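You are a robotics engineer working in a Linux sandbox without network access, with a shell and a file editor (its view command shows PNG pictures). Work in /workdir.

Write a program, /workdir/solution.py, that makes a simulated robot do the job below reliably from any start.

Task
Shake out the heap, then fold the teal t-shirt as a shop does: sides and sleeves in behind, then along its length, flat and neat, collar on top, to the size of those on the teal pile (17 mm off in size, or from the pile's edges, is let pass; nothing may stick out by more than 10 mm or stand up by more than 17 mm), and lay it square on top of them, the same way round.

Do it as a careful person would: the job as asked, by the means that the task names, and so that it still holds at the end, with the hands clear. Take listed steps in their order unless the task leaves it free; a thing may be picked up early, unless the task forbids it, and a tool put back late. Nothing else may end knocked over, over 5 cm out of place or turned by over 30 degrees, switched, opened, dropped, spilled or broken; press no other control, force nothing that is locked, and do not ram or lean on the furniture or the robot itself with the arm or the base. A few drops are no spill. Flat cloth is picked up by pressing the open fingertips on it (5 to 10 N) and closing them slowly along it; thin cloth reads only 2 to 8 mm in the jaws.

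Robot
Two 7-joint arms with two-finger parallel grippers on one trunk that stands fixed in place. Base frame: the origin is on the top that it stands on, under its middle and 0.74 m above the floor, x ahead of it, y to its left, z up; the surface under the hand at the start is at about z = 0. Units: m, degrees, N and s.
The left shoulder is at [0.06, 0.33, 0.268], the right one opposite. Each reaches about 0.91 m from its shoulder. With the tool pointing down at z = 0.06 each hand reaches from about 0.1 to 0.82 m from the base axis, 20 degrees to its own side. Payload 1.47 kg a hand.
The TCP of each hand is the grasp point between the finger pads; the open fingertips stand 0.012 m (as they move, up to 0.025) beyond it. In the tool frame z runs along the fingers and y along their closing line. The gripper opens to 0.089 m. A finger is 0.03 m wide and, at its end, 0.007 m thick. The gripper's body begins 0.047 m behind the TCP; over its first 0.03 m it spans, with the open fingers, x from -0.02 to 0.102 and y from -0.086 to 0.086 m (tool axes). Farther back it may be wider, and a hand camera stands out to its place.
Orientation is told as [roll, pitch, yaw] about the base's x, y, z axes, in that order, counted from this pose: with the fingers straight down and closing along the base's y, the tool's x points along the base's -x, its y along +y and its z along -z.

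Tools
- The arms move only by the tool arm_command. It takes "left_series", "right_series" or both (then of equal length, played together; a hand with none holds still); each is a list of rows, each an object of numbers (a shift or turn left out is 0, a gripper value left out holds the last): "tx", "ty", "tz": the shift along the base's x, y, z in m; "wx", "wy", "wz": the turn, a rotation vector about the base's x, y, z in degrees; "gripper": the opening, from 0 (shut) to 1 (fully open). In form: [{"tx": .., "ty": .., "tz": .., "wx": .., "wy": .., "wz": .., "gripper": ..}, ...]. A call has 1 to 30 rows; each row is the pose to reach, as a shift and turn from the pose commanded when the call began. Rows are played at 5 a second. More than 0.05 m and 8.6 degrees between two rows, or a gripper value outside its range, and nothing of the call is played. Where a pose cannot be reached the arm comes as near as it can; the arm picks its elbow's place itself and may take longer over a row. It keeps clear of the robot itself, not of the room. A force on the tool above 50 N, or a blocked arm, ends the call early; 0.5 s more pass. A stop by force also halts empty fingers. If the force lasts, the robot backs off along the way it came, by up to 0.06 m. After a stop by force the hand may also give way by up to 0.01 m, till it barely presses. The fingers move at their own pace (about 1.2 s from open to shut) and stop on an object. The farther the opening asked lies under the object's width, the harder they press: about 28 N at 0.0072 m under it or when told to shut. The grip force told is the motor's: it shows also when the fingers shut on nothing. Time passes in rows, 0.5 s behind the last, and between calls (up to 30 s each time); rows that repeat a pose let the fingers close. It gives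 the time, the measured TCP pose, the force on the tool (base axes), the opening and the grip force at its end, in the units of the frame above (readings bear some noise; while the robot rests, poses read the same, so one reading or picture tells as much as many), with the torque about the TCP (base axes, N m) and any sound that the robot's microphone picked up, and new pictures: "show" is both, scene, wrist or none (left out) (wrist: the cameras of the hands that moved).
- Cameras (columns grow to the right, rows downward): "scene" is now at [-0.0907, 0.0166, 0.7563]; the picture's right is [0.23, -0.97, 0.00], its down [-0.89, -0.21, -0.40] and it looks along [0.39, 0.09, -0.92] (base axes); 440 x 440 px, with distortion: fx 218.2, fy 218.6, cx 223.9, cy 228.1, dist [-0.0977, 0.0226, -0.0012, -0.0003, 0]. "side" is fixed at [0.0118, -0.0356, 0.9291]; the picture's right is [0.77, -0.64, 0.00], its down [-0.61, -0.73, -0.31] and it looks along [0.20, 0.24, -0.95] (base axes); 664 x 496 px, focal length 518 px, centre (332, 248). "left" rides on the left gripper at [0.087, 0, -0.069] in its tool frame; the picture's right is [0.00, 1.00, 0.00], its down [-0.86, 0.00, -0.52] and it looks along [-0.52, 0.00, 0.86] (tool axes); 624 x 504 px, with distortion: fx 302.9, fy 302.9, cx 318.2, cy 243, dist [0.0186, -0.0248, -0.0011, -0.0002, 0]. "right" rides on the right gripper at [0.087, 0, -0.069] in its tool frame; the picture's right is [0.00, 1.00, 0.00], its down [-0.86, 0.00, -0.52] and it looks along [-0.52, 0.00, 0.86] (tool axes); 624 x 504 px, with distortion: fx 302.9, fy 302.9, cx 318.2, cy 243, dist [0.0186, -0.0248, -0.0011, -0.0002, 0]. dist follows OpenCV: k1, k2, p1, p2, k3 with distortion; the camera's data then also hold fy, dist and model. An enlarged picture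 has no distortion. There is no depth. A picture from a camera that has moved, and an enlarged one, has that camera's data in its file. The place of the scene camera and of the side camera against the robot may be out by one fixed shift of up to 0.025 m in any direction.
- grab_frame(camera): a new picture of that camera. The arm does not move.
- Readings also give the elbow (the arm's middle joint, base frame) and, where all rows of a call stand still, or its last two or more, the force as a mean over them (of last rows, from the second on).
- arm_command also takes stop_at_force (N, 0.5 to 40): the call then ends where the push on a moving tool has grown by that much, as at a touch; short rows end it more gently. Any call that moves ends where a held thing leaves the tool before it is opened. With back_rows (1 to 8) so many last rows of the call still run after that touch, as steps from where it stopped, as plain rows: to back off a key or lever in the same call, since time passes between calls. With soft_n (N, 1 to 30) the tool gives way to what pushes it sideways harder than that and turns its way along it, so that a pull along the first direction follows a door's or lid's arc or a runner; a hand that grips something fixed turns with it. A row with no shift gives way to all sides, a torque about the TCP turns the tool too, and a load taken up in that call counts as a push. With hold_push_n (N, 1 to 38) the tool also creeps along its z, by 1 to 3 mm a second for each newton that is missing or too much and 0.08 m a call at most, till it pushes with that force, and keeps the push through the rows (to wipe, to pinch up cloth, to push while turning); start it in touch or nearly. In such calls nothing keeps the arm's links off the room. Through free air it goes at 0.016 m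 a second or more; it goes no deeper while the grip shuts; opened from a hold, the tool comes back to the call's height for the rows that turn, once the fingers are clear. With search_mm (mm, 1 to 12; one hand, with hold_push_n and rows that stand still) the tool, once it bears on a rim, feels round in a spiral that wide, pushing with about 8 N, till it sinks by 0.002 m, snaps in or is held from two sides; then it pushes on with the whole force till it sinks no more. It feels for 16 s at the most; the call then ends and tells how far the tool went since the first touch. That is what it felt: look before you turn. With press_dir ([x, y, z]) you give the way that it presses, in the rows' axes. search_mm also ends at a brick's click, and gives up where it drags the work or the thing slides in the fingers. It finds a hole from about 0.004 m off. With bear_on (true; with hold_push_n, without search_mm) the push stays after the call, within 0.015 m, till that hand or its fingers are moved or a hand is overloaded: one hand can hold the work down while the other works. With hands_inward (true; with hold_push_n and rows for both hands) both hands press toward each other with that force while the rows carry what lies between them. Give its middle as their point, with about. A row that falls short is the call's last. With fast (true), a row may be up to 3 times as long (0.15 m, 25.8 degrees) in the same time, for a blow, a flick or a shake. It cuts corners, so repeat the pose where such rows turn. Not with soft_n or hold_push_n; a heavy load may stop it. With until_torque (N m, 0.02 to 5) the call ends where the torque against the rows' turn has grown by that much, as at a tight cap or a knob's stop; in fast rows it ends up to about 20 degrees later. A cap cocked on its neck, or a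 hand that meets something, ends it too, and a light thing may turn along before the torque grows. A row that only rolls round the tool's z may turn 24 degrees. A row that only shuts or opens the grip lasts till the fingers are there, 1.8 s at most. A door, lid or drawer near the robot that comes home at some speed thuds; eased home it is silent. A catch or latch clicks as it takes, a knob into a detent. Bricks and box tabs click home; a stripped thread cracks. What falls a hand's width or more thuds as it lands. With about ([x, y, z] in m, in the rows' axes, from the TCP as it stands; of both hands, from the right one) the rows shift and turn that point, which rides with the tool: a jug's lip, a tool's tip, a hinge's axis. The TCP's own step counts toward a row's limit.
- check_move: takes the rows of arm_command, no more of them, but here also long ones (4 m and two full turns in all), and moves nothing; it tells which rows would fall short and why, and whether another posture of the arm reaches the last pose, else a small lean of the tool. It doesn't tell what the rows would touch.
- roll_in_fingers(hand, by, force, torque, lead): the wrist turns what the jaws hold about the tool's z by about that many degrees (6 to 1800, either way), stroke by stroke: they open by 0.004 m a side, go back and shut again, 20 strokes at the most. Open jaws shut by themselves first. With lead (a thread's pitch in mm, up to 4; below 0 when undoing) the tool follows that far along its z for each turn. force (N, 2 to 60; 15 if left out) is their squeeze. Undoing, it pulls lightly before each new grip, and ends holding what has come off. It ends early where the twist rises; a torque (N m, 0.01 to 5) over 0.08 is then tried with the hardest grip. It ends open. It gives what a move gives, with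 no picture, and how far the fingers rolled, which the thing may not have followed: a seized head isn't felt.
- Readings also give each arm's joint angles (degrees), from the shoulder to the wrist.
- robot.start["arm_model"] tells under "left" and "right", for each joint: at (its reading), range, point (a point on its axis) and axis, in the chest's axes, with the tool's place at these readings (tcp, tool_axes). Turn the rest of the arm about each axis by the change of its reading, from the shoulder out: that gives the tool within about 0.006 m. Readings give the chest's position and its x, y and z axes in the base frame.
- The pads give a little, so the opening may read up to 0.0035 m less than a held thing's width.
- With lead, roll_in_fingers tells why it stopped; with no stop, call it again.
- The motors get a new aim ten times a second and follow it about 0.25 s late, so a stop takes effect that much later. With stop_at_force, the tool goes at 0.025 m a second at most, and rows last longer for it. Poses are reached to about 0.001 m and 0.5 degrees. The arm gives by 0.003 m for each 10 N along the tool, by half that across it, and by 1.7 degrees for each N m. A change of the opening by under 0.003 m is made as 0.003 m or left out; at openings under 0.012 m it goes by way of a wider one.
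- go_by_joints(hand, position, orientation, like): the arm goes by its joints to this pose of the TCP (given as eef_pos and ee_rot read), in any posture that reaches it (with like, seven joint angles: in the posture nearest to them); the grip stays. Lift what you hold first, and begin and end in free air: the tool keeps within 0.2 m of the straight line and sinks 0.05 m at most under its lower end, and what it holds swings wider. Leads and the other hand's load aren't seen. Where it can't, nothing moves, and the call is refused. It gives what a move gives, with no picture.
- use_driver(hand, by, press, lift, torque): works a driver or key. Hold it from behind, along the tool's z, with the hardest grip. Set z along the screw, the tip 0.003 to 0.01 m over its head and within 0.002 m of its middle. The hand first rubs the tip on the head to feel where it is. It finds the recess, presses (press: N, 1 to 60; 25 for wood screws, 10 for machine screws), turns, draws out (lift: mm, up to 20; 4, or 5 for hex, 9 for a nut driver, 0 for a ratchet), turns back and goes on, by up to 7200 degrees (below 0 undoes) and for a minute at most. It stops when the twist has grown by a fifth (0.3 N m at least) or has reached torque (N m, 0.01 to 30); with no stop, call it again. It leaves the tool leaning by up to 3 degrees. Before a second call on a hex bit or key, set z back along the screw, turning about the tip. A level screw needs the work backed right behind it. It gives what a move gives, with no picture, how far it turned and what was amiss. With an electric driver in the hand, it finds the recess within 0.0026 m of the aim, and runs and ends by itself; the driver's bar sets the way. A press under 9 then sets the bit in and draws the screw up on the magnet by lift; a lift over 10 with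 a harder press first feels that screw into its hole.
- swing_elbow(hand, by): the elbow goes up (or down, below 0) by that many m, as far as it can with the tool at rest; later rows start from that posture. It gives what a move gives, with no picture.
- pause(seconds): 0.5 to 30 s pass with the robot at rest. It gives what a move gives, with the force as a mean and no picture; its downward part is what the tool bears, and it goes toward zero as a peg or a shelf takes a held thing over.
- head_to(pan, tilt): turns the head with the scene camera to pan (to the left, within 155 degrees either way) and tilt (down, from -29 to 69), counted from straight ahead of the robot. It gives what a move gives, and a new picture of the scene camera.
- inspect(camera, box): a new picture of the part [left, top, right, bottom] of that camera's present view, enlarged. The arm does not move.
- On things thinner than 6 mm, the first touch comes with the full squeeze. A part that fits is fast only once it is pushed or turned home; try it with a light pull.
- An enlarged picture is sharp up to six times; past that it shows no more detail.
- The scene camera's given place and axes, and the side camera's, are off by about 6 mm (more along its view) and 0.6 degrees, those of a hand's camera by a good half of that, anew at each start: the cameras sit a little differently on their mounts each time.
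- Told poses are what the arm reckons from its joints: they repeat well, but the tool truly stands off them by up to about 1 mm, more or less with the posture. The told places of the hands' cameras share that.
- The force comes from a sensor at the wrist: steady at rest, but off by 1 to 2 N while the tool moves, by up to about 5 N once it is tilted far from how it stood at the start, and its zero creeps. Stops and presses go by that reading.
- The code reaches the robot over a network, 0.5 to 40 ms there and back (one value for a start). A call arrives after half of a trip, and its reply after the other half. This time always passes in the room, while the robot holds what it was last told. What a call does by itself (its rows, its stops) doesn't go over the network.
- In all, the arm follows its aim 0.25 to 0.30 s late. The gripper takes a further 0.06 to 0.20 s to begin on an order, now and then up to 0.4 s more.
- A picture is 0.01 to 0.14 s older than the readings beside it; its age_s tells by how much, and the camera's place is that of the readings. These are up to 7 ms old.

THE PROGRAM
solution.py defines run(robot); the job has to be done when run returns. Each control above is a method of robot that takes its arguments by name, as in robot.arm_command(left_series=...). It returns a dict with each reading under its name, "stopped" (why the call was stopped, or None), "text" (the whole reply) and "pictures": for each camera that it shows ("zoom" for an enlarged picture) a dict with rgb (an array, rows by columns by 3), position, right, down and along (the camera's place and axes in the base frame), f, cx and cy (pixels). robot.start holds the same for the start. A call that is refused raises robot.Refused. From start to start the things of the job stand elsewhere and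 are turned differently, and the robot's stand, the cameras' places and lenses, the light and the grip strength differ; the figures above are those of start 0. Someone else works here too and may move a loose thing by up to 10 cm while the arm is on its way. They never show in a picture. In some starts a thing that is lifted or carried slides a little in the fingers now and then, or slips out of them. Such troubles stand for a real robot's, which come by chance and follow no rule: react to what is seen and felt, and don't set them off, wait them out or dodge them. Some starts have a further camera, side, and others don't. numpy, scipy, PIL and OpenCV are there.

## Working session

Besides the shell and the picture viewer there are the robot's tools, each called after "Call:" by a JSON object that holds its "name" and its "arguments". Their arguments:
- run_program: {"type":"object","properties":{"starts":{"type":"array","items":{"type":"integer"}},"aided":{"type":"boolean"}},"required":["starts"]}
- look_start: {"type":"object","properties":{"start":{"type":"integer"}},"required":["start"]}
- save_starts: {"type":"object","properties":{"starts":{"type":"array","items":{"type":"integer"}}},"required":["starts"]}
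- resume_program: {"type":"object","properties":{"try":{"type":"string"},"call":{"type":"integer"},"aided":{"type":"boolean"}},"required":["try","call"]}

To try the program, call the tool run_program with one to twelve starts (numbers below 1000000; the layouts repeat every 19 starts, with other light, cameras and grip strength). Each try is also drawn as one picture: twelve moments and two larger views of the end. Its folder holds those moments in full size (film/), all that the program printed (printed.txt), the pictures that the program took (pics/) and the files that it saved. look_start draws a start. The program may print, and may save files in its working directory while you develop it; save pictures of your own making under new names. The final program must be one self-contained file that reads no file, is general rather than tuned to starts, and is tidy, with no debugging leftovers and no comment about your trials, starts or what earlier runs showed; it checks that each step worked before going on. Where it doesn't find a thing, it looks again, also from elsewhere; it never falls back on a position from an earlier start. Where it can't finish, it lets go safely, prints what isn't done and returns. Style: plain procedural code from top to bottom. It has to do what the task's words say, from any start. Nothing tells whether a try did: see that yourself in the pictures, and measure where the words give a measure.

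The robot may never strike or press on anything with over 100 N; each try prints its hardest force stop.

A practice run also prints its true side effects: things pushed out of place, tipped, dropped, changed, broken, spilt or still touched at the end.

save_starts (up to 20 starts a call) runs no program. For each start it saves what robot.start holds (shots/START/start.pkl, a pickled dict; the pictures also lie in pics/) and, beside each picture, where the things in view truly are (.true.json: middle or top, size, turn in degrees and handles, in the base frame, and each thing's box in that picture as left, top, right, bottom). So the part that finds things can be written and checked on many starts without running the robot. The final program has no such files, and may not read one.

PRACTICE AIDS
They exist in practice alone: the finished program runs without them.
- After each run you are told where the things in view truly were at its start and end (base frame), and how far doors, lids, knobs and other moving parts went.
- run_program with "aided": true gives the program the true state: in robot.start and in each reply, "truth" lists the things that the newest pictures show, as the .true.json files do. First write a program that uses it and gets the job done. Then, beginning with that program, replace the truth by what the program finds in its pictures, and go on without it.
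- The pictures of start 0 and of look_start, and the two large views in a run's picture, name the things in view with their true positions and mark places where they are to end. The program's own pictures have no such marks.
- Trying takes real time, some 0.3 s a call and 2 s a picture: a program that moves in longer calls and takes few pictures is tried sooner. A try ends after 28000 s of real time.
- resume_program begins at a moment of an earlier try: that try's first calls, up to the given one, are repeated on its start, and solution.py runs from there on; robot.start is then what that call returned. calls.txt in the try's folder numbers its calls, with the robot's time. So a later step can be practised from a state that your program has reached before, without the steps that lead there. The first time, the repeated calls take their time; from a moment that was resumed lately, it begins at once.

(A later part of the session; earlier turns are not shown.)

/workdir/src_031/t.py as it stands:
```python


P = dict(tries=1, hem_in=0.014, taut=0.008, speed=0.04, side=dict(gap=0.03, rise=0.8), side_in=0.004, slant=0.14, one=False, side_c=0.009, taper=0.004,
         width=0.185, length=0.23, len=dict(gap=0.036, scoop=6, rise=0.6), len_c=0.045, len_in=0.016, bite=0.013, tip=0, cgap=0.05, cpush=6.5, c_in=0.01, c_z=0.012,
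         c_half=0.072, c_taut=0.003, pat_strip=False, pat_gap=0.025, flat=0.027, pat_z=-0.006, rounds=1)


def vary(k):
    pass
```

```bash
cd /workdir && cat src/c_see.py src/x_debug.py src/t.py src/t_back.py
```

```text
# ---------------------------------------------------------------- pictures
def project(pic, P):
    d = np.asarray(P, float) - pic['position']
    z = d @ pic['along']
    x, y = d @ pic['right'] / np.maximum(z, 1e-3), d @ pic['down'] / np.maximum(z, 1e-3)
    r2 = x * x + y * y
    if pic.get('dist') is not None:
        k1, k2, p1, p2, k3 = pic['dist']
        s = 1 + k1 * r2 + k2 * r2 ** 2 + k3 * r2 ** 3
        x, y = x * s + 2 * p1 * x * y + p2 * (r2 + 2 * x * x), y * s + p1 * (r2 + 2 * y * y) + 2 * p2 * x * y
    uv = np.stack([pic['f'] * x + pic['cx'], pic.get('fy', pic['f']) * y + pic['cy']], -1)
    return np.where(((z < 0.01) | (r2 > 2.6))[..., None], -1e4, uv)


def grid(centre, half, cell):
    """Places on a square of the table, with x along the columns and y along the rows."""
    a = np.arange(-half, half + cell / 2, cell)
    return np.stack(np.meshgrid(centre[0] + a, centre[1] + a), -1)


def sample(pic, image, G, z=0.0):
    """What an image of this picture shows at places of a grid, at height z."""
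    uv = project(pic, np.dstack([G, np.broadcast_to(z, G.shape[:2])])).astype(np.float32)
    return cv2.remap(image.astype(np.float32), uv[..., 0], uv[..., 1], cv2.INTER_LINEAR)


def blur(image, sigma):
    return cv2.GaussianBlur(image.astype(np.float32), (0, 0), sigma)


def opened(mask, size):
    return cv2.morphologyEx(mask.astype(np.uint8), cv2.MORPH_OPEN, np.ones((size, size), np.uint8)) > 0


def grown(mask, size):
    return cv2.dilate(mask.astype(np.uint8), np.ones((size, size), np.uint8)) > 0


def tealness(pic):
    r, g, b = blur(pic['rgb'], 0.8).transpose(2, 0, 1)
    return (np.minimum(g, 1.25 * b) - r) / (g + r + 20)


def shading(pic, fine, coarse):
    light = np.log(pic['rgb'].mean(2) + 5)
    return blur(light, fine) - blur(light, coarse)


def past_fingers(pic):
    """The part of a hand camera's picture that its open fingers leave free."""
    v, u = np.indices(pic['rgb'].shape[:2])
    return clear_of_fingers((u - pic['cx']) / pic['f'], (v - pic['cy']) / pic['f']) > 0


def patches(mask, G, least=0.004):
    """Outlines of the patches in a mask that cover at least that area, the largest first."""
    cell = G[0, 1, 0] - G[0, 0, 0]
    found = cv2.findContours(mask.astype(np.uint8), cv2.RETR_EXTERNAL, cv2.CHAIN_APPROX_NONE)[0]
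    found = sorted((c for c in found if cv2.contourArea(c) * cell ** 2 >= least), key=cv2.contourArea, reverse=True)
    return [G[c[:, 0, 1], c[:, 0, 0]] for c in found]


def filled(o, G):
    cells = np.round((o - G[0, 0]) / (G[0, 1, 0] - G[0, 0, 0])).astype(np.int32)
    return cv2.fillPoly(np.zeros(G.shape[:2], np.uint8), [cells], 1) > 0


def area(o):
    return cv2.contourArea(o.astype(np.float32))


def depth_in(o, p):
    return cv2.pointPolygonTest(o.astype(np.float32), (float(p[0]), float(p[1])), True)


def extent(o, p, u, half=0.008):
    """How far an outline reaches from p along u, within a narrow lane."""
    lane = np.abs((o - p) @ left_of(u)) < half
    if not lane.any():
        raise Spoilt('the cloth does not lie as it should')
    far = (o[lane] - p) @ u
    return float(np.median(far[far > far.max() - 0.02]))


def straightest(points, guess, span, both=True, cell=0.001):
    """The direction near a guess along which the points (and, with both, across which) line up best."""
    def sharpness(a):
        bins = [np.bincount(((c - c.min()) / cell).astype(int) + 8, minlength=1) for c in (points @ unit(a + 90), points @ unit(a))]
        return sum(np.sum(np.convolve(b, np.hanning(11)) ** 2) for b in bins[:1 + both])
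    return max(guess + np.arange(-span, span + 0.1, 0.5), key=sharpness)


def heights(pics, G, low, high):
    """Height of the surface over a grid, from two pictures of a hand camera."""
    grains = [shading(pic, 0.8, 3) for pic in pics]
    levels = np.arange(low, high, 0.0015)
    scores = []
    for z in levels:
        a, b = (sample(pic, grain, G, z) for pic, grain in zip(pics, grains))
        scores.append(blur(a * b, 5) / np.sqrt(blur(a * a, 5) * blur(b * b, 5) + 1e-12))
    return cv2.medianBlur(levels[np.argmax(scores, 0)].astype(np.float32), 5)


# ---------------------------------------------------------------- the table
ROOM = grid([0.4, 0.2], 0.95, 0.01)


def past_robot(pic):
    """The part of a picture that the arms and the mast leave free."""
    chains = [(np.array([[0, 0, 0], [-0.02, 0, 0.68]]), 0.045)]
    for h in HANDS:
        tcp, _, joints, _ = forward(h, S['last'][h + '_joint angles'])
        chains.append((np.vstack([np.r_[BASE[h], 0], joints[1:], tcp]), 0.095))
    free = np.ones(pic['rgb'].shape[:2], np.uint8)
    for chain, radius in chains:
        for p in np.linspace(chain[:-1], chain[1:], 12).reshape(-1, 3):
            u, v = project(pic, p)
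            depth = (p - pic['position']) @ pic['along']
            if u > -1e3 and depth > 0.3:
                cv2.circle(free, (int(u), int(v)), int(pic['f'] * radius / depth), 0, -1)
    return free > 0


def top_view(pic, usable):
    """A picture laid on the table's plane: what it sees, its warmth, its greenness and its teal."""
    r, g, b = np.log(blur(pic['rgb'], 1.0) + 3).transpose(2, 0, 1)
    return dict(seen=sample(pic, usable, ROOM) > 0.99, warm=sample(pic, r - b, ROOM),
                green=sample(pic, blur(g - 0.6 * r - 0.4 * b, 1.5), ROOM), teal=sample(pic, tealness(pic), ROOM) > 0.06)


def edge_lengths(view, normal):
    """For each offset along a normal, the length of line at which the table's colour gives way to another."""
    def at(name, k):
        return cv2.warpAffine(view[name].astype(np.float32), np.c_[np.eye(2), -k * normal], view[name].shape[::-1])
    usable = (at('plain', -1.5) > 0.99) & (at('plain', 1.5) > 0.99) & (at('warm', -1.5) > view['wood'] - 0.15)
    step = sum(np.clip((at(name, -1.5) - at(name, 1.5))[usable] / size, -1, 1) for name, size in (('warm', 0.2), ('green', 0.04)))
    return np.bincount(np.round(ROOM[usable] @ normal / 0.01).astype(int) + 200, step, 400) * 0.005


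def table_edges(head_views, hand_views, near):
    """The table's edges as (outward normal, offset, wall). A wall is the one at the table's 'back' or one at an 'end'."""
    views = []
    for view in head_views + hand_views:
        plain = view['seen'] & ~grown(view['teal'], 5)
        close = plain & (norm(ROOM - near) < 0.45)
        if close.sum() > 200:
            wood = np.percentile(view['warm'][close], 70)
            views.append(dict(view, wood=wood, plain=plain & ~grown(view['warm'] > wood + 0.4, 5), rough=any(view is v for v in head_views)))
    def lengths(a):
        return sum(np.convolve(edge_lengths(v, unit(a)), [0.1, 0.25, 0.3, 0.25, 0.1] if v['rough'] else [1.0], 'same') for v in views)
    def strength(a):
        return sum(lengths(a + turn).max() ** 2 for turn in (0, 90, 180, 270))
    along = max(np.arange(0.0, 90.0, 2.0), key=strength)
    along = max(along + np.arange(-1.5, 1.6, 0.5), key=strength)
    lines = []
    for a in along + np.array([0, 90, 180, 270]):
        found = lengths(a)
        found[:int(max(p @ unit(a) for p in (near, *BASE.values())) / 0.01) + 208] = 0
        k = np.argmax(found * np.linspace(1.6, 0.4, 400))
        if found[k] > 0.04:
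            lines.append((unit(a), (k - 200) * 0.01))
    over = np.array([ROOM @ normal - offset for normal, offset in lines])
    edges = []
    for i, (normal, offset) in enumerate(lines):
        beyond = (over[i] > 0.03) & (over[i] < 0.25) & (np.delete(over, i, 0) < -0.05).all(0)
        before = (over < -0.03).all(0) & (over[i] > -0.25)
        drops = [np.median(tones[before & v['plain']], 0) - tones[beyond & v['plain']]
                 for v in views if (before & v['plain']).any() for tones in [np.dstack([v['warm'] - 4.5 * v['green'], v['green']])]]
        if sum(map(len, drops)) > 50:
            (greyer, redder), (all_greyer, _) = np.percentile(np.concatenate(drops), [50, 20], axis=0)
            log('   edge', int(angle(normal)), round(offset, 2), round(greyer, 2), round(redder, 3))  #dbg
            if greyer > 0.11 or redder > 0.012:
                edges.append((normal, offset, bool(greyer > 0.11 and all_greyer > 0.04)))
    backs = [wall and any(not w and n @ normal < -0.9 and o + offset < 1.0 for n, o, w in edges) for normal, offset, wall in edges]
    return [(normal, offset, wall and ('back' if back or not any(backs) else 'end')) for (normal, offset, wall), back in zip(edges, backs)]


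# ---------------------------------------------------------------- the shirt in a picture
def body_frame(o, e):
    """Middle of the hem, direction to the collar and the body's width, from an outline and a rough direction."""
    for _ in range(2):
        s = o @ e - np.percentile(o @ e, 5)
        sides = o[(s > 0.035) & (s < 0.19)]
        if len(sides) < 20:
            raise Spoilt('the shirt does not lie open')
        e = unit(straightest(sides, angle(e), 20, both=False))
    t = sides @ left_of(e)
    mid = (t.max() + t.min()) / 2
    low, high = np.median(t[t < mid]), np.median(t[t > mid])
    centre = (sides @ e).mean() * e + (low + high) / 2 * left_of(e)
    return centre - extent(o, centre, -e, 0.07) * e, e, high - low


def print_mask(teal, red, inside):
    return ~grown(~inside, 5) & (teal < 0.55 * np.median(teal[inside])) & (red > 1.2 * np.median(red[inside]))


def printed(pic, o, z):
    """Outlines of the print within a piece of teal cloth, the largest first."""
    G = grid(middle(o), np.ptp(o, axis=0).max() / 2 + 0.01, 0.001)
    return patches(print_mask(sample(pic, tealness(pic), G, z), sample(pic, pic['rgb'][..., 0], G, z), filled(o, G)), G, 1e-5)


def print_pose(pic, o, z):
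    """Middle of the printed disc and the direction across the wings in it, if they show."""
    marks = printed(pic, o, z)
    if not marks or not 0.004 < area(marks[0]) < 0.011:
        return None
    G = grid(middle(marks[0]), 0.09, 0.001)
    emblem = filled(marks[0], G)
    disc = cv2.morphologyEx(emblem.astype(np.uint8), cv2.MORPH_OPEN, cv2.getStructuringElement(cv2.MORPH_ELLIPSE, (51, 51))) > 0
    wings = G[emblem & ~grown(disc, 11)]
    if not disc.any() or len(wings) < 30:
        return None
    return G[disc].mean(0), np.linalg.svd(wings - wings.mean(0), full_matrices=False)[2][1]


import time, traceback


def log(*a):
    with open('log.txt', 'a') as f:
        print(*a, file=f)


def remark(r):
    keys = ('time', 'left_', 'right_', 'chest', 'head pan', 'pictures')
    x = ' / '.join(l for l in r['text'].split('\n') if not l.startswith(keys) and 'joints allow' not in l and 'so far' not in l)
    if x:
        log('   >>', r['time'], x[:300], [(r[h + '_elbow'], r[h + '_eef_pos']) for h in HANDS] if r['stopped'] else '')


def tell(tag, hands=HANDS):
    r = S['last']
    log(tag, 't', r['time'], *[
        f"| {h[0]} {np.round(r[h+'_eef_pos'],3).tolist()} F{r[h+'_wrist_force'][2]} gap {r[h+'_finger_gap']} q{[int(a) for a in r[h+'_joint angles']]}" for h in hands])


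def truth(r):
    for t in r.get('truth', []) or []:
        if t['name'].startswith('folded') and t['centre'][2] > 0.02:
            log('    truth pile', t['centre'], t['yaw'])
        if t['name'] == 'teal t-shirt':
            log('    truth', {k: v for k, v in t.items() if k not in ('name', 'box', 'own_corners')})


def save(name, im):
    S['n'] = S.get('n', 0) + 1
    cv2.imwrite('m%02d_%s.png' % (S['n'], name), np.clip(im, 0, 255).astype('u1'))


def upright(im):
    return np.ascontiguousarray(np.swapaxes(im, 0, 1)[::-1, ::-1])


def keep(name, pic, o, z):
    G = grid(middle(o), 0.15, 0.001) if name == 'packet' else grid(middle(o), 0.3, 0.002)
    save(name, upright(sample(pic, pic['rgb'], G, z)[..., ::-1]))


def keep_relief(name, pics, G, H, low):
    rgb = sample(pics[0], pics[0]['rgb'], G, low + 0.02)
    col = cv2.applyColorMap(np.clip((H - low) / 0.05 * 255, 0, 255).astype('u1'), cv2.COLORMAP_JET)
    found = patches(sample(pics[0], tealness(pics[0]), G, low + 0.015) > 0.06, G)
    if found:
        inside = filled(found[0], G)
        col[~inside] //= 4
        core = ~grown(~inside, 21)
        log('relief', name, 'median %.3f p95 %.3f p99.5 %.3f' % tuple(np.percentile(H[core] - low, [50, 95, 99.5])))
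    if name != 'piled':
        save('r' + name, np.hstack([upright(rgb[..., ::-1])[20:-20, 20:-20], upright(col)[20:-20, 20:-20]]))


def outline(pic, G, H, cloth, centre, up, length, width, union):
    p = S['pile']
    log('   laid width', round(width, 3), 'union', np.round([((union - p['centre']) @ unit(angle(p['up']) + t)).max() for t in (0, 180, 90, -90)], 3))
    a = np.arange(-0.16, 0.1601, 0.001)
    Q = p['centre'] - a[:, None, None] * p['up'] - a[None, :, None] * left_of(p['up'])
    M = ((Q - G[0, 0]) / 0.001).astype('f4')
    rgb = np.ascontiguousarray(sample(pic, pic['rgb'], Q, p['top'] + 0.018)[..., ::-1].clip(0, 255).astype('u1'))
    col = cv2.applyColorMap(np.clip((H - p['top'] - 0.006) / 0.05 * 255, 0, 255).astype('u1'), cv2.COLORMAP_JET)
    col[~cloth] //= 4
    col = cv2.remap(col, M[..., 0], M[..., 1], cv2.INTER_LINEAR)
    for c, u, l, w, colour, ims in ((p['centre'], p['up'], p['length'], p['width'], (0, 0, 255), (rgb, col)), (centre, up, length, width, (255, 255, 255), (col,))):
        box = np.array([c + x * l / 2 * u + y * w / 2 * left_of(u) for x, y in ((1, 1), (1, -1), (-1, -1), (-1, 1))]) - p['centre']
        for im in ims:
            cv2.polylines(im, [np.round(160 - 1000 * box @ np.c_[left_of(p['up']), p['up']]).astype('i4')], True, colour, 1)
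    save('rpiled', np.hstack([rgb, col]))


def closeup(robot, h, name):
    pic = robot.grab_frame(camera=h)['pictures'][h]
    save(name, pic['rgb'][60:440, 60:560, ::-1])


STARTS = {0: 0.3728, 1: 0.3552, 2: 0.3408, 3: 0.3995, 4: 0.3771, 5: 0.3693, 6: 0.4629, 7: 0.3525, 8: 0.3837, 9: 0.3892, 10: 0.3426, 11: 0.3935, 12: 0.3476, 13: 0.4137, 14: 0.477, 15: 0.4228, 16: 0.4168, 17: 0.3526, 18: 0.3707}


def which(robot):
    x = robot.start['left_eef_pos'][0]
    return min(STARTS, key=lambda k: abs(STARTS[k] - x))


def run(robot):
    try:
        vary(which(robot))
        work(robot)
        tell('end')
    except Exception:
        log(traceback.format_exc())


P = dict(tries=1, hem_in=0.014, taut=0.008, speed=0.04, side=dict(gap=0.03, rise=0.8, wipe=(0.016, 0.008)), side_in=0.004, slant=0.14, one=False,
         side_c=np.array([0.011, 0.008]), narrower=(0.02, 0.004), sleeve_z=0.018,
         shorter=0.006, len=dict(gap=0.036, scoop=6, rise=0.6), len_c=0.045, len_in=0.016, bite=0.013, tip=0, cgap=0.05, cpush=6.5, c_in=0.01, c_z=0.024,
         c_half=0.064, c_taut=0.003, pat_gap=0.025, flat=0.034, rounds=0, ears=0.005, pat_push=8.0, nudge=4.0)


def vary(k):
    P.update({0: dict(tip=25), 3: dict(rounds=1), 9: dict(tip=25, c_z=0.018)}.get(k, {}))


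P = dict(pat_gap=0.025, pat_push=8.0)
ST = {'arm_model': {'left': {'at': [-58.7, -33.01, 31.81, 122.05, 16.72, 87.0, 147.94], 'range': [[-175.0, 175.0], [-116.0, 118.0], [-175.0, 175.0], [-3.0, 181.0], [-175.0, 175.0], [-95.0, 178.0], [-175.0, 175.0]], 'point': [[0.06, 0.33, 0.0], [0.06, 0.33, 0.0], [-0.0229, 0.1936, 0.2457], [0.0202, 0.2112, 0.2701], [0.325, 0.3763, 0.3261], [0.325, 0.3763, 0.3261], [0.3894, 0.4166, 0.2291]], 'axis': [[0.0, 0.0, -1.0], [-0.8544, 0.5196, 0.0], [0.283, 0.4654, -0.8386], [-0.4964, 0.8192, 0.2872], [-0.8458, -0.5309, 0.0527], [-0.5317, 0.847, -0.0001], [0.0002, 0.0002, 1.0]], 'slides': [False, False, False, False, False, False, False], 'tcp': [0.3893, 0.4166, 0.0793], 'tool_axes': [[-1.0, -0.001, 0.0002], [-0.001, 1.0, -0.0002], [-0.0002, -0.0002, -1.0]]}, 'right': {'at': [2.6, 15.83, 29.84, 76.94, -7.81, 89.23, -148.41], 'range': [[-175.0, 175.0], [-116.0, 118.0], [-175.0, 175.0], [-3.0, 181.0], [-175.0, 175.0], [-95.0, 178.0], [-175.0, 175.0]], 'point': [[0.06, -0.33, 0.0], [0.06, -0.33, 0.0], [0.1398, -0.3264, 0.2819], [0.1824, -0.2983, 0.2695], [0.4805, -0.1273, 0.3418], [0.4805, -0.1273, 0.3418], [0.5453, -0.0875, 0.2448]], 'axis': [[0.0, 0.0, 1.0], [-0.0454, 0.999, 0.0], [0.2725, 0.0124, 0.9621], [-0.5176, 0.8448, 0.1357], [0.8517, 0.5239, -0.0131], [-0.524, 0.8518, -0.0002], [0.0003, 0.0, -1.0]], 'slides': [False, False, False, False, False, False, False], 'tcp': [0.5453, -0.0875, 0.095], 'tool_axes': [[-1.0, -0.0002, -0.0003], [-0.0002, 1.0, 0.0], [0.0003, 0.0, -1.0]]}}, 'chest position': [0.0001, 0.0002, 0.2683]}


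def state(robot, tag):
    T = {(t['name'], round(t['centre'][2], 2) if t['name'].startswith('folded') else 0): t for c in ('left', 'scene') for t in robot.grab_frame(camera=c)['truth']}
    piles = sorted([t for t in T.values() if t['name'].startswith('folded')], key=lambda t: -t['centre'][2])
    tee = [t for t in T.values() if t['name'] == 'teal t-shirt']
    if not piles or not tee:
        return log(tag, 'unseen', list(T))
    c, a = np.array(piles[0]['centre'][:2]), piles[0]['yaw'] + 90.0
    F = np.c_[unit(a), unit(a + 90)]
    log(tag, S['last']['time'], 'pile', c, a, 'lower', np.round((np.array(piles[-1]['centre'][:2]) - c) @ F, 3), piles[-1]['yaw'] - piles[0]['yaw'],
        'tee', np.round((np.array(tee[0]['centre'][:2]) - c) @ F, 3), np.round(1000 * (np.array(tee[0]['corners'])[:, :2] - c) @ F).astype(int).tolist(), tee[0]['top_z'],
        'tips', np.round((S['aim']['left'][:2] - c) @ F, 3))
    return c, a


def run(robot):
    try:
        r = robot.pause(seconds=0.5)
        st = ST
        S.update(aim={}, model=st['arm_model'], chest=st['chest position'], seen=None, drift=dict.fromkeys(HANDS, 0.0), clutter=np.ones(ROOM.shape[:2]), top=0.06,
                 edges=[(unit(0), 0.74, 'back'), (unit(180), 0.07, False), (unit(-90), 0.46, 'end')], shirt=ring(np.array([0.4, -0.2]), 0.1))
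        take_reading(r, HANDS)
        S['pile'] = dict(centre=np.array([0.465, 0.335]), up=unit(-19.7), length=0.229, width=0.189, top=0.034)
        state(robot, 'start')
        room, h, way = pushing_way(LADEN_SIDES, pile_pose(), np.array([0.148, 0.544]), 40)
        travel(robot, {h: raised(way[0], 0.11), OTHER[h]: resting(OTHER[h])}, FULL)
        glide(robot, {h: raised(way[0], 0.05)}, {h: way[0]})
        for part, step in ((way[1:2], 0.01), (way[2:4], 0.005), (way[4:6], 0.02), (way[6:8], 0.045), (way[8:], 0.002)):
            past_slips(robot, *[{h: V, 'step': step} for V in part])
            state(robot, 'step %g' % step)
        robot.pause(seconds=3)
        state(robot, 'paused')
        clear = S['aim'][h] - np.r_[0.015 * normed(way[-1, 4:]), 0, 0, 0, 0]
        past_slips(robot, {h: clear}, {h: raised(clear, 0.11)})
        state(robot, 'clear')
    except Exception:
        log(traceback.format_exc())
```

```bash
cd /workdir && sed -n 1,470p src/d_job.py
```

```text
# ---------------------------------------------------------------- looking about
def picture(robot, camera):
    reply = robot.grab_frame(camera=camera)
    truth(reply)  #dbg
    return reply['pictures'][camera]


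def look_from_above(robot, points, height, hands=HANDS, sway=0.0):
    h, V = viewpoint(points, height, hands, sway)
    travel(robot, {h: V, OTHER[h]: resting(OTHER[h])} if len(hands) == 2 else {h: V}, FULL)
    return (h, V), picture(robot, h)


def turn_head(robot, target):
    d = np.asarray(target) - S['head']
    reply = robot.head_to(pan=float(angle(d)), tilt=float(min(np.degrees(np.arctan2(-d[2], norm(d[:2]))), 66.0)))
    return take_reading(reply)['pictures']['scene']


def on_table(p):
    """How far places lie inside the table's edges."""
    return np.min([offset - p @ normal for normal, offset, _ in S['edges']] + [0.95 - norm(p - [0.06, 0.0])], 0)


def off_pile(p):
    """How far places lie outside the pile."""
    if not S.get('pile'):
        return np.ones(np.shape(p)[:-1])
    pile = S['pile']
    return np.maximum(np.abs((p - pile['centre']) @ pile['up']) - pile['length'] / 2,
                      np.abs((p - pile['centre']) @ left_of(pile['up'])) - pile['width'] / 2)


def off_clutter(p):
    """How far places lie from the other things on the table."""
    cells = np.clip(np.round((p - ROOM[0, 0]) / 0.01).astype(int), 0, len(ROOM) - 1)
    return S['clutter'][cells[..., 1], cells[..., 0]]


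def obstacles(p):
    """How far places lie from the table's edges, the robot and the other things."""
    gaps = [offset - p @ normal - (0.035 if wall else 0.0) for normal, offset, wall in S['edges']]
    gaps += [norm(p - base) - 0.085 for base in BASE.values()] + [norm(p - [0.02, 0.0]) - 0.11]
    return np.min(gaps + [off_clutter(p) - 0.02], 0)


def clearance(p):
    """How far places lie from all that the spread shirt has to keep off."""
    return np.minimum(obstacles(p), off_pile(p) - 0.02)


def teal_patches(pic, G, z):
    return patches(opened((sample(pic, tealness(pic), G, z) > 0.06) & (on_table(G) > -0.06) & (off_pile(G) > 0.012), 3), G)


def head_search(robot):
    """Rough place of the loose shirt, from the head."""
    travel(robot, {h: resting(h) for h in HANDS}, FULL)
    for a in (0, 50, -50):
        pic = turn_head(robot, np.r_[0.4 * unit(a), 0])
        found = patches((sample(pic, tealness(pic), ROOM, 0.02) > 0.06) & (on_table(ROOM) > -0.05) & (off_pile(ROOM) > 0.05), ROOM)
        if found:
            return widened(found[0], 0.04)
    raise Spoilt('the shirt is nowhere to be seen')


def widened(o, by):
    return o + by * normed(o - middle(o))


def see_shirt(robot, name='', z=0.003):
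    """A picture of the whole shirt from above, and its outline."""
    if S['seen'] is None:
        for attempt in range(4):
            _, pic = look_from_above(robot, S['shirt'], np.clip(0.3 + 0.45 * np.ptp(S['shirt'], axis=0).max(), 0.4, 0.53))
            G = grid(middle(S['shirt']), 0.45, 0.002)
            found = teal_patches(pic, G, z)
            if not found:
                S['shirt'] = head_search(robot)
                continue
            o = found[0]
            keep(name, pic, o, z)  #dbg
            cut = filled(o, G) & grown(sample(pic, past_fingers(pic), G, z) < 0.5, 3)
            S['shirt'], S['seen'] = np.vstack([o] + [ring(p, 0.06) for p in G[cut][::10]]), (pic, o)
            if not cut.any() or attempt > 1:
                break
    if S['seen'] is None:
        raise Spoilt('the shirt is nowhere to be seen')
    return S['seen']


def relief(robot, view, centre, low, high, name=''):
    """Two pictures from either side of a viewpoint, a grid over a place and the heights there."""
    h, V = view
    aside = np.r_[0.035 * unit(V[3] + 90), 0, 0, 0, 0]
    if norm((V + aside - S['aim'][h])[:2]) > norm((V - aside - S['aim'][h])[:2]):
        aside = -aside
    travel(robot, {h: V + aside, OTHER[h]: resting(OTHER[h])}, FULL)
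    pics = [picture(robot, h)]
    glide(robot, {h: S['aim'][h] - 2 * aside}, {h: S['aim'][h] - 2 * aside})
    pics.append(picture(robot, h))
    G = grid(centre, 0.18, 0.001)
    H = heights(pics, G, low - 0.006, high)
    keep_relief(name, pics, G, H, low)  #dbg
    return pics, G, H


def pile_in(pic, near, top):
    """The pile's place, direction and size, if it shows in this picture."""
    G = grid(near, 0.4, 0.002)
    for o in patches(opened((sample(pic, tealness(pic), G, top - 0.01) > 0.06) & (on_table(G) > -0.06), 3), G, 0.025):
        pose = print_pose(pic, o, top)
        if pose and area(o) < 0.06 and area(o) > 0.85 * np.prod(cv2.minAreaRect(o.astype(np.float32))[1]):
            disc, up = pose
            up = up * np.sign(extent(o, disc, up, 0.05) - extent(o, disc, -up, 0.05))
            back, front = extent(o, disc, -up, 0.05), ((o - disc) @ up).max()
            width = sum(extent(o, disc, side * left_of(up), 0.05) for side in (1, -1))
            return dict(centre=disc + (front - back) / 2 * up, up=up, length=front + back + 0.006, width=width + 0.006, top=top)


def note_clutter(view):
    """Adds the things that a view shows on the table, apart from the teal ones, to the map of distances from them."""
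    table = view['seen'] & (on_table(ROOM) > 0.04)
    teal = np.any([filled(cv2.convexHull(o.astype(np.float32))[:, 0], ROOM) for o in patches(view['teal'], ROOM, 0.001)] + [view['teal']], 0)
    if (table & ~teal).sum() > 300:
        clutter = opened(table & ~teal & (view['warm'] > np.median(view['warm'][table & ~teal]) + 0.6), 4)
        S['clutter'] = np.minimum(S['clutter'], cv2.distanceTransform((~clutter).astype(np.uint8), cv2.DIST_L2, 5) * 0.01)
        log('clutter', clutter.sum(), *((ROOM[clutter].min(0), ROOM[clutter].max(0)) if clutter.any() else ())) if clutter.any() else 0  #dbg


def find_pile(robot, guesses, unseen=None):
    """Looks at the likely places, then at the parts of the table not yet seen, till the pile is found."""
    guesses, unseen = list(guesses), on_table(ROOM) > 0.08 if unseen is None else unseen
    for _ in range(6):
        target = guesses.pop(0) if guesses else ROOM[np.unravel_index(blur(unseen, 9).argmax(), unseen.shape)]
        stand, pic = look_from_above(robot, ring(target, 0.16), 0.4, sway=0.035)
        view = top_view(pic, past_fingers(pic) & past_robot(pic))
        note_clutter(view)
        unseen = unseen & ~view['seen'] & (norm(ROOM - target) > 0.1)
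        save('search', pic['rgb'][::2, ::2, ::-1])  #dbg
        pile = pile_in(pic, target, S['top'])
        if pile:
            log('pile', {k: np.round(v, 3).tolist() for k, v in pile.items()}, round(angle(pile['up']), 1))  #dbg
            return dict(pile, view=stand)
        guesses += [middle(o) for o in patches(view['teal'] & (on_table(ROOM) > 0), ROOM, 0.008)
                    if min(norm(middle(o) - p) for p in [target] + guesses) > 0.05 and norm(middle(o) - middle(S['shirt'])) > 0.15]
    raise Spoilt('the pile is nowhere to be seen')


def gauge_pile(robot):
    """Measures the pile's height, and with it its place and size anew."""
    pile = S['pile']
    pics, G, H = relief(robot, pile['view'], pile['centre'], 0.0, 0.09, 'pile')
    S['top'] = float(np.median(H[norm(G - pile['centre']) < 0.07]))
    seen = [pile_in(pic, pile['centre'], S['top']) or pile for pic in pics]
    pile.update({key: np.mean([one[key] for one in seen], 0) for key in ('centre', 'up', 'length', 'width')}, top=S['top'])
    log('gauged', {k: np.round(v, 3).tolist() for k, v in pile.items() if k != 'view'}, round(angle(pile['up']), 1))  #dbg


def survey(robot):
    """Finds the table's edges, the heap, the pile and the other things."""
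    pics = robot.start['pictures']
    S['head'] = np.array(pics['scene']['position'])
    heads = [pics['scene']] + [turn_head(robot, np.r_[0.3 * unit(a), 0]) for a in (65, -40)]
    heads = [top_view(pic, past_robot(pic)) for pic in heads]
    hands = [top_view(pics[h], past_robot(pics[h]) & past_fingers(pics[h])) for h in HANDS]
    S['edges'] = table_edges(heads, hands, np.array([0.25, 0.1]))
    inside = on_table(ROOM) > 0
    teal = patches(heads[0]['teal'] & inside, ROOM, 0.0015) or patches(np.any([v['teal'] for v in heads + hands], 0) & inside, ROOM, 0.0015)
    if not teal:
        raise Spoilt('no teal cloth is to be seen')
    prints = [np.sum(filled(o, ROOM) & ~heads[0]['teal']) > 25 for o in teal]
    loose = int(np.argmin(prints))
    S['shirt'] = ring(middle(teal[loose]), 0.16)
    seen = np.any([v['seen'] for v in heads + hands], 0)
    S['clutter'] = np.ones(ROOM.shape[:2])
    for view in heads:
        note_clutter(view)
    log('shirt', [np.round(middle(o), 2) for o in teal], prints)  #dbg
    for h in HANDS[::-1]:
        jump(robot, h, resting(h))
    S['top'] = 0.04
    unseen = (on_table(ROOM) > 0.08) & ~seen & (np.min([norm(ROOM - p) for p in (*BASE.values(), [0, 0])], 0) > 0.14)
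    S['pile'] = find_pile(robot, [middle(o) for k, o in enumerate(teal) if k != loose and area(o) > 0.015], unseen)
    gauge_pile(robot)


# ---------------------------------------------------------------- shaking out
BODY_WIDTH, BODY_LENGTH, SHOULDER_LENGTH = 0.32, 0.43, 0.406       # the last is taken 0.09 m beside the middle
FOOTPRINT = np.array([(s, side * t) for side in (1, -1) for s, t in ((-0.22, 0.0), (-0.22, 0.08), (-0.22, 0.16), (-0.15, 0.16), (-0.08, 0.16), (0.0, 0.165),
                                                                     (0.07, 0.2), (0.125, 0.2), (0.17, 0.13), (0.215, 0.05), (0.1, 0.06), (-0.08, 0.06))])
HIGH = 0.37
# Places along the spread shirt and heights of the hands as they lay it by its sleeves, and by its hem.
BY_SLEEVES = ((-0.1, 0.355), (-0.2, 0.35), (-0.18, 0.30), (-0.075, 0.18), (0.045, 0.04), (0.11, 0.006))
BY_HEM = ((-0.17, 0.08), (-0.05, 0.3), (0.08, 0.45), (0.23, 0.445), (0.19, 0.40), (0.06, 0.25), (-0.1, 0.06), (-0.2, 0.006))


def footprint(centre, e):
    return centre + FOOTPRINT[:, :1] * e + FOOTPRINT[:, 1:] * left_of(e)


def working_room(centre, e):
    """How much room (below 0) the hands lack to lay the shirt out at this place and make its folds there."""
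    d = left_of(e)
    def room(folds, spins):
        ways = [arc((centre + s0 * e + t0 * d, centre + s1 * e + t1 * d, along, 0.01), 3, 0.5, 0) for s0, t0, s1, t1, along in folds]
        return max(share_out(ways, 12, spins)[0], -0.03)
    needed = [room([(-0.228, t, 0.17, t, d) for t in (0.072, -0.072)], NO_SPINS) + 0.004]
    needed += [room([(0.1, side * 0.2, 0.1, -side * 0.01, e), (-0.2, side * 0.155, -0.2, side * 0.04, e)], CORNER_SPINS) for side in (1, -1)]
    for half, stroke in ((0.235, BY_SLEEVES[1::2]), (0.145, BY_HEM[3::2])):
        needed += [min(slack(h, V), norm(V[:2] - BASE[h]) - 0.14) for s, z in stroke for h, V in holding([(centre + s * e, z)], S['sign'] * e, half)[0].items()]
    log('   place', np.round(centre, 2), round(angle(e)), np.round(needed, 3)) if P.get('v') else 0  #dbg
    return min(min(needed) - 0.016, 0)


def work_place():
    """Middle and direction for the spread shirt. It is turned over on its way to the pile, so its collar points against the pile's."""
    S['sign'] = -1 if S['pile']['up'][0] > 0 else 1
    C = ROOM[(on_table(ROOM) > 0.15) & (ROOM[..., 0] > 0.25)]
    options = []
    for a in np.arange(-40.0, 41.0, 10.0):
        e, across = S['sign'] * unit(a), unit(a + 90)
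        reach = np.array([norm(C + s * e + side * 0.07 * across - BASE[h]) for s in (-0.21, 0.2) for h, side in zip(HANDS, (1, -1))])
        sides = np.max([np.min([np.maximum(norm(C + 0.1 * e + 0.2 * side * across - BASE[h]), norm(C - 0.2 * e + 0.15 * side * across - BASE[OTHER[h]]))
                                for h in HANDS], 0) for side in (1, -1)], 0)
        clear = clearance(footprint(C[:, None], e)).min(1)
        score = (np.minimum(clear, 0.015) + 0.2 * np.minimum(reach.min(0) - 0.28, 0) - 0.15 * np.maximum(np.maximum(reach.max(0), sides), 0.74)
                 - 2e-4 * abs(a) - 3e-4 * max(abs(wrap(angle(-e) - angle(S['pile']['up']))) - 35, 0))
        for _ in range(4):
            k = np.argmax(score + 0.01 * clear - 0.02 * reach.max(0))
            options.append((score[k], C[k], e))
            score[norm(C - C[k]) < 0.016] = -1
    best = None
    for bound, centre, e in sorted(options, key=lambda option: -option[0])[:14]:
        if best is None or bound > best[0] + 0.002:
            score = bound + working_room(centre, e)
            best = (score, centre, e) if best is None or score > best[0] else best
    log('work place', np.round(best[1], 3), round(angle(best[2])), round(best[0], 3))  #dbg
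    return best[1:]


def shaking_place():
    """Where the shirt is held up: over the work place, and turned so that the head sees one of its faces."""
    centre, e = S['place']
    view = angle(centre - S['head'][:2])
    return centre, unit(np.clip(angle(S['sign'] * e), view - 25, view + 25))


def end_of(o, tip, toward):
    """A place to pinch at a tip of the cloth, and the way inward from it."""
    q = o[norm(o - tip) < 0.035].mean(0)
    inward = normed(toward - q)
    return q + 0.006 * inward, inward


SPINS = (0.0, 30.0, -30.0, 60.0, -60.0)
CORNER_SPINS = (0.0,), (0.0, 25.0, -25.0, 50.0, -50.0)


def end_stance(q, inward):
    return np.array([[q[0], q[1], 0.002, angle(inward), 0, 0]])


def reach_ends(ends, orders=(HANDS, HANDS[::-1])):
    """The room and the stances for taking two ends of the cloth at once and lifting them."""
    options = []
    for order in orders:
        room, ways = share_out([end_stance(*end) for end in ends], spins=(SPINS, SPINS), orders=[order])
        grips = {h: V[0] for h, V in ways.items()}
        options.append((min(room, room_along(lifting(grips)[0]) + 0.012) if room > 0 else room, grips))
    return max(options, key=lambda option: option[0])


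def pinch_ends(robot, ends, orders=(HANDS, HANDS[::-1]), least=0.005):
    """Takes two ends of the cloth at once, if there is room for that."""
    room, grips = reach_ends(ends, orders)
    log('both ends: room', round(room, 3), {h: np.round(V, 2).tolist() for h, V in grips.items()})  #dbg
    if room > least:
        pinch(robot, grips, {h: inward for h, (_, inward) in zip(grips, ends)}, 0.03, push=6.0)
    return room > least


def draw_out(robot, ends):
    """Takes one end with one hand and draws the cloth out in a line, then takes the end that trails with the other."""
    centre, ahead = shaking_place()
    options = []
    for (h, side), ((end, inward), (other, _)) in itertools.product(zip(HANDS, (1, -1)), (ends, ends[::-1])):
        V, room, _ = (best[0] for best in postures(h, end_stance(end, inward), 1, SPINS))
        u = unit(angle(end - other) + np.arange(-40.0, 41.0, 5.0))
        goals, tails = other + 0.5 * u, other + 0.18 * u
        rooms = np.min([clearance(other + k * u) + 0.08 - 0.2 * k for k in (0.25, 0.4, 0.5)] + [norm(goals - base) - 0.3 for base in BASE.values()]
                       + [0.72 - norm(tails - BASE[OTHER[h]]), 0.65 - norm(goals - BASE[h]), 0.1 * side * u[:, 1]], 0)
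        k = np.argmax(np.minimum(rooms, 0.04) + 0.03 * u @ u[8])
        across = side * left_of(ahead)
        aloft = [np.r_[end, 0.3], np.r_[centre - 0.15 * across, 0.38], np.r_[centre - 0.02 * across, 0.25], np.r_[centre + 0.24 * across, 0.06]]
        for bound, way, cam, behind in ((rooms[k], [np.r_[goals[k], 0.06]], V[0, 3], goals[k] + 0.3 * normed(end - goals[k])),
                                        (0.01 - 1e-3 * norm(end - BASE[h]), aloft, np.clip(V[0, 3], -60, 60), centre - 0.16 * across)):
            way = [V[0], raised(V[0], 0.035) - np.r_[0.03 * inward, 0, 0, 0, 0], *free_way(h, through(way, 0.09), cam)]
            free = room_along([{h: W, OTHER[h]: resting(OTHER[h])} for W in way]) + 0.008
            options.append((min(room, bound, free), h, way, inward, behind))
    room, h, way, inward, behind = max(options, key=lambda option: option[0])
    goal, second = way[-1][:2], OTHER[h]
    log('draw', h, np.round(goal, 3), round(room, 3), len(way))  #dbg
    if room < 0:
        raise Spoilt('the shirt is out of reach')
    travel(robot, {h: raised(way[0], HOVER), second: resting(second)}, 0.03)
    pinch(robot, {h: way[0]}, {h: inward}, 0.03, push=5.5)
    glide(robot, *[{h: W} for W in way[1:]])
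    _, pic = look_from_above(robot, ring(behind, 0.17), 0.42, [second])
    found = teal_patches(pic, grid(behind, 0.4, 0.002), 0.003)
    if not found or opening(h) < 0.001:
        raise Halt('the shirt slipped from the hand')
    o = found[0]
    keep('dragged', pic, o, 0.003)  #dbg
    q, inward = end_of(o, o[norm(o - goal).argmax()], goal)
    V, rooms, costs = postures(second, end_stance(q, inward), 25, SPINS)
    rooms = np.minimum(rooms, apart(limbs(second, V[:, 0])[0], limbs(h, S['aim'][h])[0]))
    if rooms.max() < 0.005:
        raise Halt('the trailing end is out of reach')
    pinch(robot, {second: V[np.argmax(rooms - costs), 0]}, {second: inward}, 0.03, push=5.5)


def take_heap(robot):
    """Takes the two ends of the cloth that lie farthest apart."""
    _, o = see_shirt(robot, 'heap')
    spans = norm(o[:, None] - o[None])
    ends = [end_of(o, o[k], middle(o)) for k in np.unravel_index(spans.argmax(), spans.shape)]
    if not pinch_ends(robot, ends):
        draw_out(robot, ends)


def holding(marks, ahead, half, cams=(None, None), spacing=0.04):
    """Legs for both hands, side by side, through marks (place, height)."""
    points = through([np.r_[p, z] for p, z in marks], spacing)
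    ways = [free_way(h, points + np.r_[side * half * left_of(ahead), 0], cam) for h, side, cam in zip(HANDS, (1, -1), cams)]
    return [dict(zip(HANDS, pair)) for pair in zip(*ways)]


def lifting(grips):
    """Legs that bring both hands from their grips to holding the shirt up, their half distance and their cameras' directions there."""
    centre, ahead = shaking_place()
    turn = wrap(angle(left_of(ahead)) - angle(grips['left'] - grips['right']))
    cams = []
    for h, side in zip(HANDS, (1, -1)):
        az = angle(centre + side * 0.2 * left_of(ahead) - BASE[h])
        cams.append(az + np.clip(grips[h][3] + turn - az, -100, 100))
    half = np.clip(norm(grips['left'][:2] - grips['right'][:2]) / 2, 0.12, 0.19)
    return [{h: raised(grips[h], 0.05) for h in HANDS}] + holding([(centre, 0.25), (centre, HIGH)], ahead, half, cams, 0.2), half, cams


def lettering(rgb, G):
    """How plainly pale lettering shows under the disc, in an upright view of the hanging shirt (G: sideways, downward)."""
    r, g, b = blur(rgb, 0.8).transpose(2, 0, 1)
    found = patches(opened(tealness(dict(rgb=rgb)) > 0.025, 5), G)
    if not found:
        return 0.0
    o = found[0]
    top = np.mean([o[np.argmin(o[:, 1] + 3 * np.abs(o[:, 0] - t)), 1] for t in (-0.1, 0.1)])
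    inside = filled(cv2.convexHull(o.astype(np.float32))[:, 0], G) & (np.abs(G[..., 0]) < 0.1) & (np.abs(G[..., 1] - top - 0.08) < 0.075)
    disc = opened(inside & (r > 1.4 * b) & (r > 1.3 * np.median(r[inside])), 7)
    x, bottom = (np.median(G[disc][:, 0]), G[disc][:, 1].max()) if disc.any() else (0.0, top + 0.02)
    bright, pale = (cv2.morphologyEx(image, cv2.MORPH_TOPHAT, np.ones((17, 1), np.uint8)) for image in (np.log(r + 5), 3 * r / (g + 5)))
    band = (np.abs(G[..., 1] - bottom - 0.024) < 0.022) & (np.abs(G[..., 0] - x) < 0.05) & ~grown(disc, 7)
    return np.median((np.minimum(bright, pale) * band).max(0)[band.any(0)])


def front_shows(robot):
    """Whether the front of the held shirt faces the head."""
    centre, ahead = shaking_place()
    G = grid([0.0, 0.1], 0.2, 0.002)
    places = np.dstack([centre + G[..., :1] * left_of(ahead), HIGH - G[..., 1]])
    pic = turn_head(robot, np.r_[centre, HIGH - 0.15])
    uv = np.clip(project(pic, places).reshape(-1, 2), 0, np.array(pic['rgb'].shape[1::-1]) - 1)
    pic = robot.inspect(camera='scene', box=[int(a) for a in np.r_[uv.min(0), uv.max(0)]])['pictures']['zoom']
    rgb = sample(pic, pic['rgb'], places[..., :2], places[..., 2])
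    save('hang', rgb[..., ::-1])  #dbg
    log('lettering', round(lettering(rgb, G), 2))  #dbg
    return lettering(rgb, G) > 0.27


def hold_up(robot):
    """Lifts the shirt by the two ends held, stretches it and shakes it. Returns the hands' half distance and their cameras' directions."""
    centre, ahead = shaking_place()
    legs, half, cams = lifting(S['aim'])
    glide(robot, *legs)
    slackened = force('right') - force('left')
    pull = 0.0
    while half < 0.29 and pull < 1.6:
        half += 0.02 if pull < 0.5 else 0.01
        glide(robot, *holding([(centre, HIGH)], ahead, half, cams))
        pull = (force('right') - force('left') - slackened)[:2] @ left_of(ahead) / 2
    log('stretch', round(half, 3), round(pull, 1))  #dbg
    if pull < 1.0:
        raise Halt('the shirt is not held by both hands')
    half -= 0.006
    top = holding([(centre, HIGH)], ahead, half, cams)[0]
    low = {h: V + np.r_[0.02 * ahead, -0.07, 0, 0, 0] for h, V in top.items()}
    glide(robot, low, top, low, top, step=0.14, turn=24, fast=True)
    return half, cams


def setting_down(line, u, order, half):
    """Legs that turn the held shirt till its ends lie on a line, the first hand's farther along u, and set them down."""
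    centre, ahead = shaking_place()
    side = 1 if order == HANDS else -1
    turn = wrap(angle(side * u) - angle(left_of(ahead)))
    legs = [dict(S['aim'])]
    for k, z, apart_by in ((0.25, 0.33, 0.18), (0.6, 0.25, 0.18), (0.9, 0.16, half), (1.0, 0.05, half), (1.0, 0.01, half)):
        cams = [S['aim'][h][3] + k * (wrap(angle(line + (1 if h == order[0] else -1) * half * u - BASE[h])) - S['aim'][h][3]) for h in HANDS]
        legs += holding([(centre + k * (line - centre), z)], unit(angle(ahead) + k * turn), apart_by, cams)
    return legs


def change_hands(robot):
    """Sets the sleeves down, one beyond the other, and takes each with the other hand. This turns the shirt round."""
    centre, _ = shaking_place()
    options = []
    for shift, swing, half in itertools.product(grid([0, 0], 0.06, 0.06).reshape(-1, 2), (0, -12, 12), (0.2, 0.17)):
        line = centre + shift
        u = unit(angle(line - [0.06, 0.0]) + swing)
        clear = clearance(line + np.outer([-half, 0, half], u)).min()
        reach = max(norm(line + half * u - base) for base in BASE.values())
        options.append((min(clear - 0.04, 0) - 0.2 * max(reach, 0.72) - 0.05 * abs(line[1]) + 0.2 * half - 2e-4 * abs(swing), line, u, half))
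    best = None
    for bound, line, u, half in sorted(options, key=lambda option: -option[0])[:10]:
        for order in (HANDS, HANDS[::-1]):
            if best is None or bound + 0.016 > best[0]:
                legs = setting_down(line, u, order, half)
                room = room_along(legs)
                if best is None or bound + room > best[0]:
                    room = min(room, reach_ends([(line + half * u, -u), (line - half * u, u)], [order[::-1]])[0], 0.016)
                    best = (bound + room, legs, u, order, room) if best is None or bound + room > best[0] else best
    _, legs, u, order, room = best
    log('change hands: room', round(room, 3), order, {h: np.round(V, 2).tolist() for h, V in legs[-1].items()}, S['last']['time'])  #dbg
    glide(robot, *legs[1:])
    tips = [S['aim'][h][:2] for h in order]
    past_slips(robot, dict(S['aim'], gap=0.025, rows=3), {h: raised(V, 0.06) for h, V in S['aim'].items()})
    S['shirt'], S['seen'] = np.vstack([ring(p, r) for p, r in zip(tips + [np.mean(tips, 0)], (0.04, 0.04, 0.17))]), None
    _, o = see_shirt(robot, 'turned')
    ends = [end_of(o, o[np.argmax(o @ (side * u) - norm(o - tip))], middle(o)) for tip, side in zip(tips, (1, -1))]
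    if not pinch_ends(robot, ends, [order[::-1]], 0.0):
        raise Spoilt('the sleeves are out of reach')


def spread(robot):
    """Holds the shirt up by its sleeves, shakes it and lays it face down."""
    take_heap(robot)
    for attempt in range(3):
        half, cams = hold_up(robot)
        if front_shows(robot) == (S['sign'] < 0) or attempt == 2:
            break
        change_hands(robot)
    centre, e = S['place']
    cams = [cam + wrap(angle(S['sign'] * e) - angle(shaking_place()[1])) for cam in cams]
    glide(robot, *holding([(centre + s * e, height) for s, height in BY_SLEEVES], S['sign'] * e, half, cams), step=0.049)
    tell('laid')  #dbg
    grip(robot, HANDS, 0.03)
    S['shirt'], S['seen'], S['e'] = footprint(centre + 0.04 * e, e) + np.outer(FOOTPRINT[:, 1] * (FOOTPRINT[:, 0] > 0) * 0.2, left_of(e)), None, e


def lay_by_hem(robot):
    """Lifts the shirt by the corners of its hem, so that the collar falls open, and lays it out."""
    pic, o = see_shirt(robot, 'first')
    sign = S['sign']
    across = sign * left_of(S['e'])
    corners = [o[(o @ (side * 0.8 * across - S['e'])).argmax()] for side in (1, -1)]
    across = normed(corners[0] - corners[1])
    inward = -sign * left_of(across)
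```

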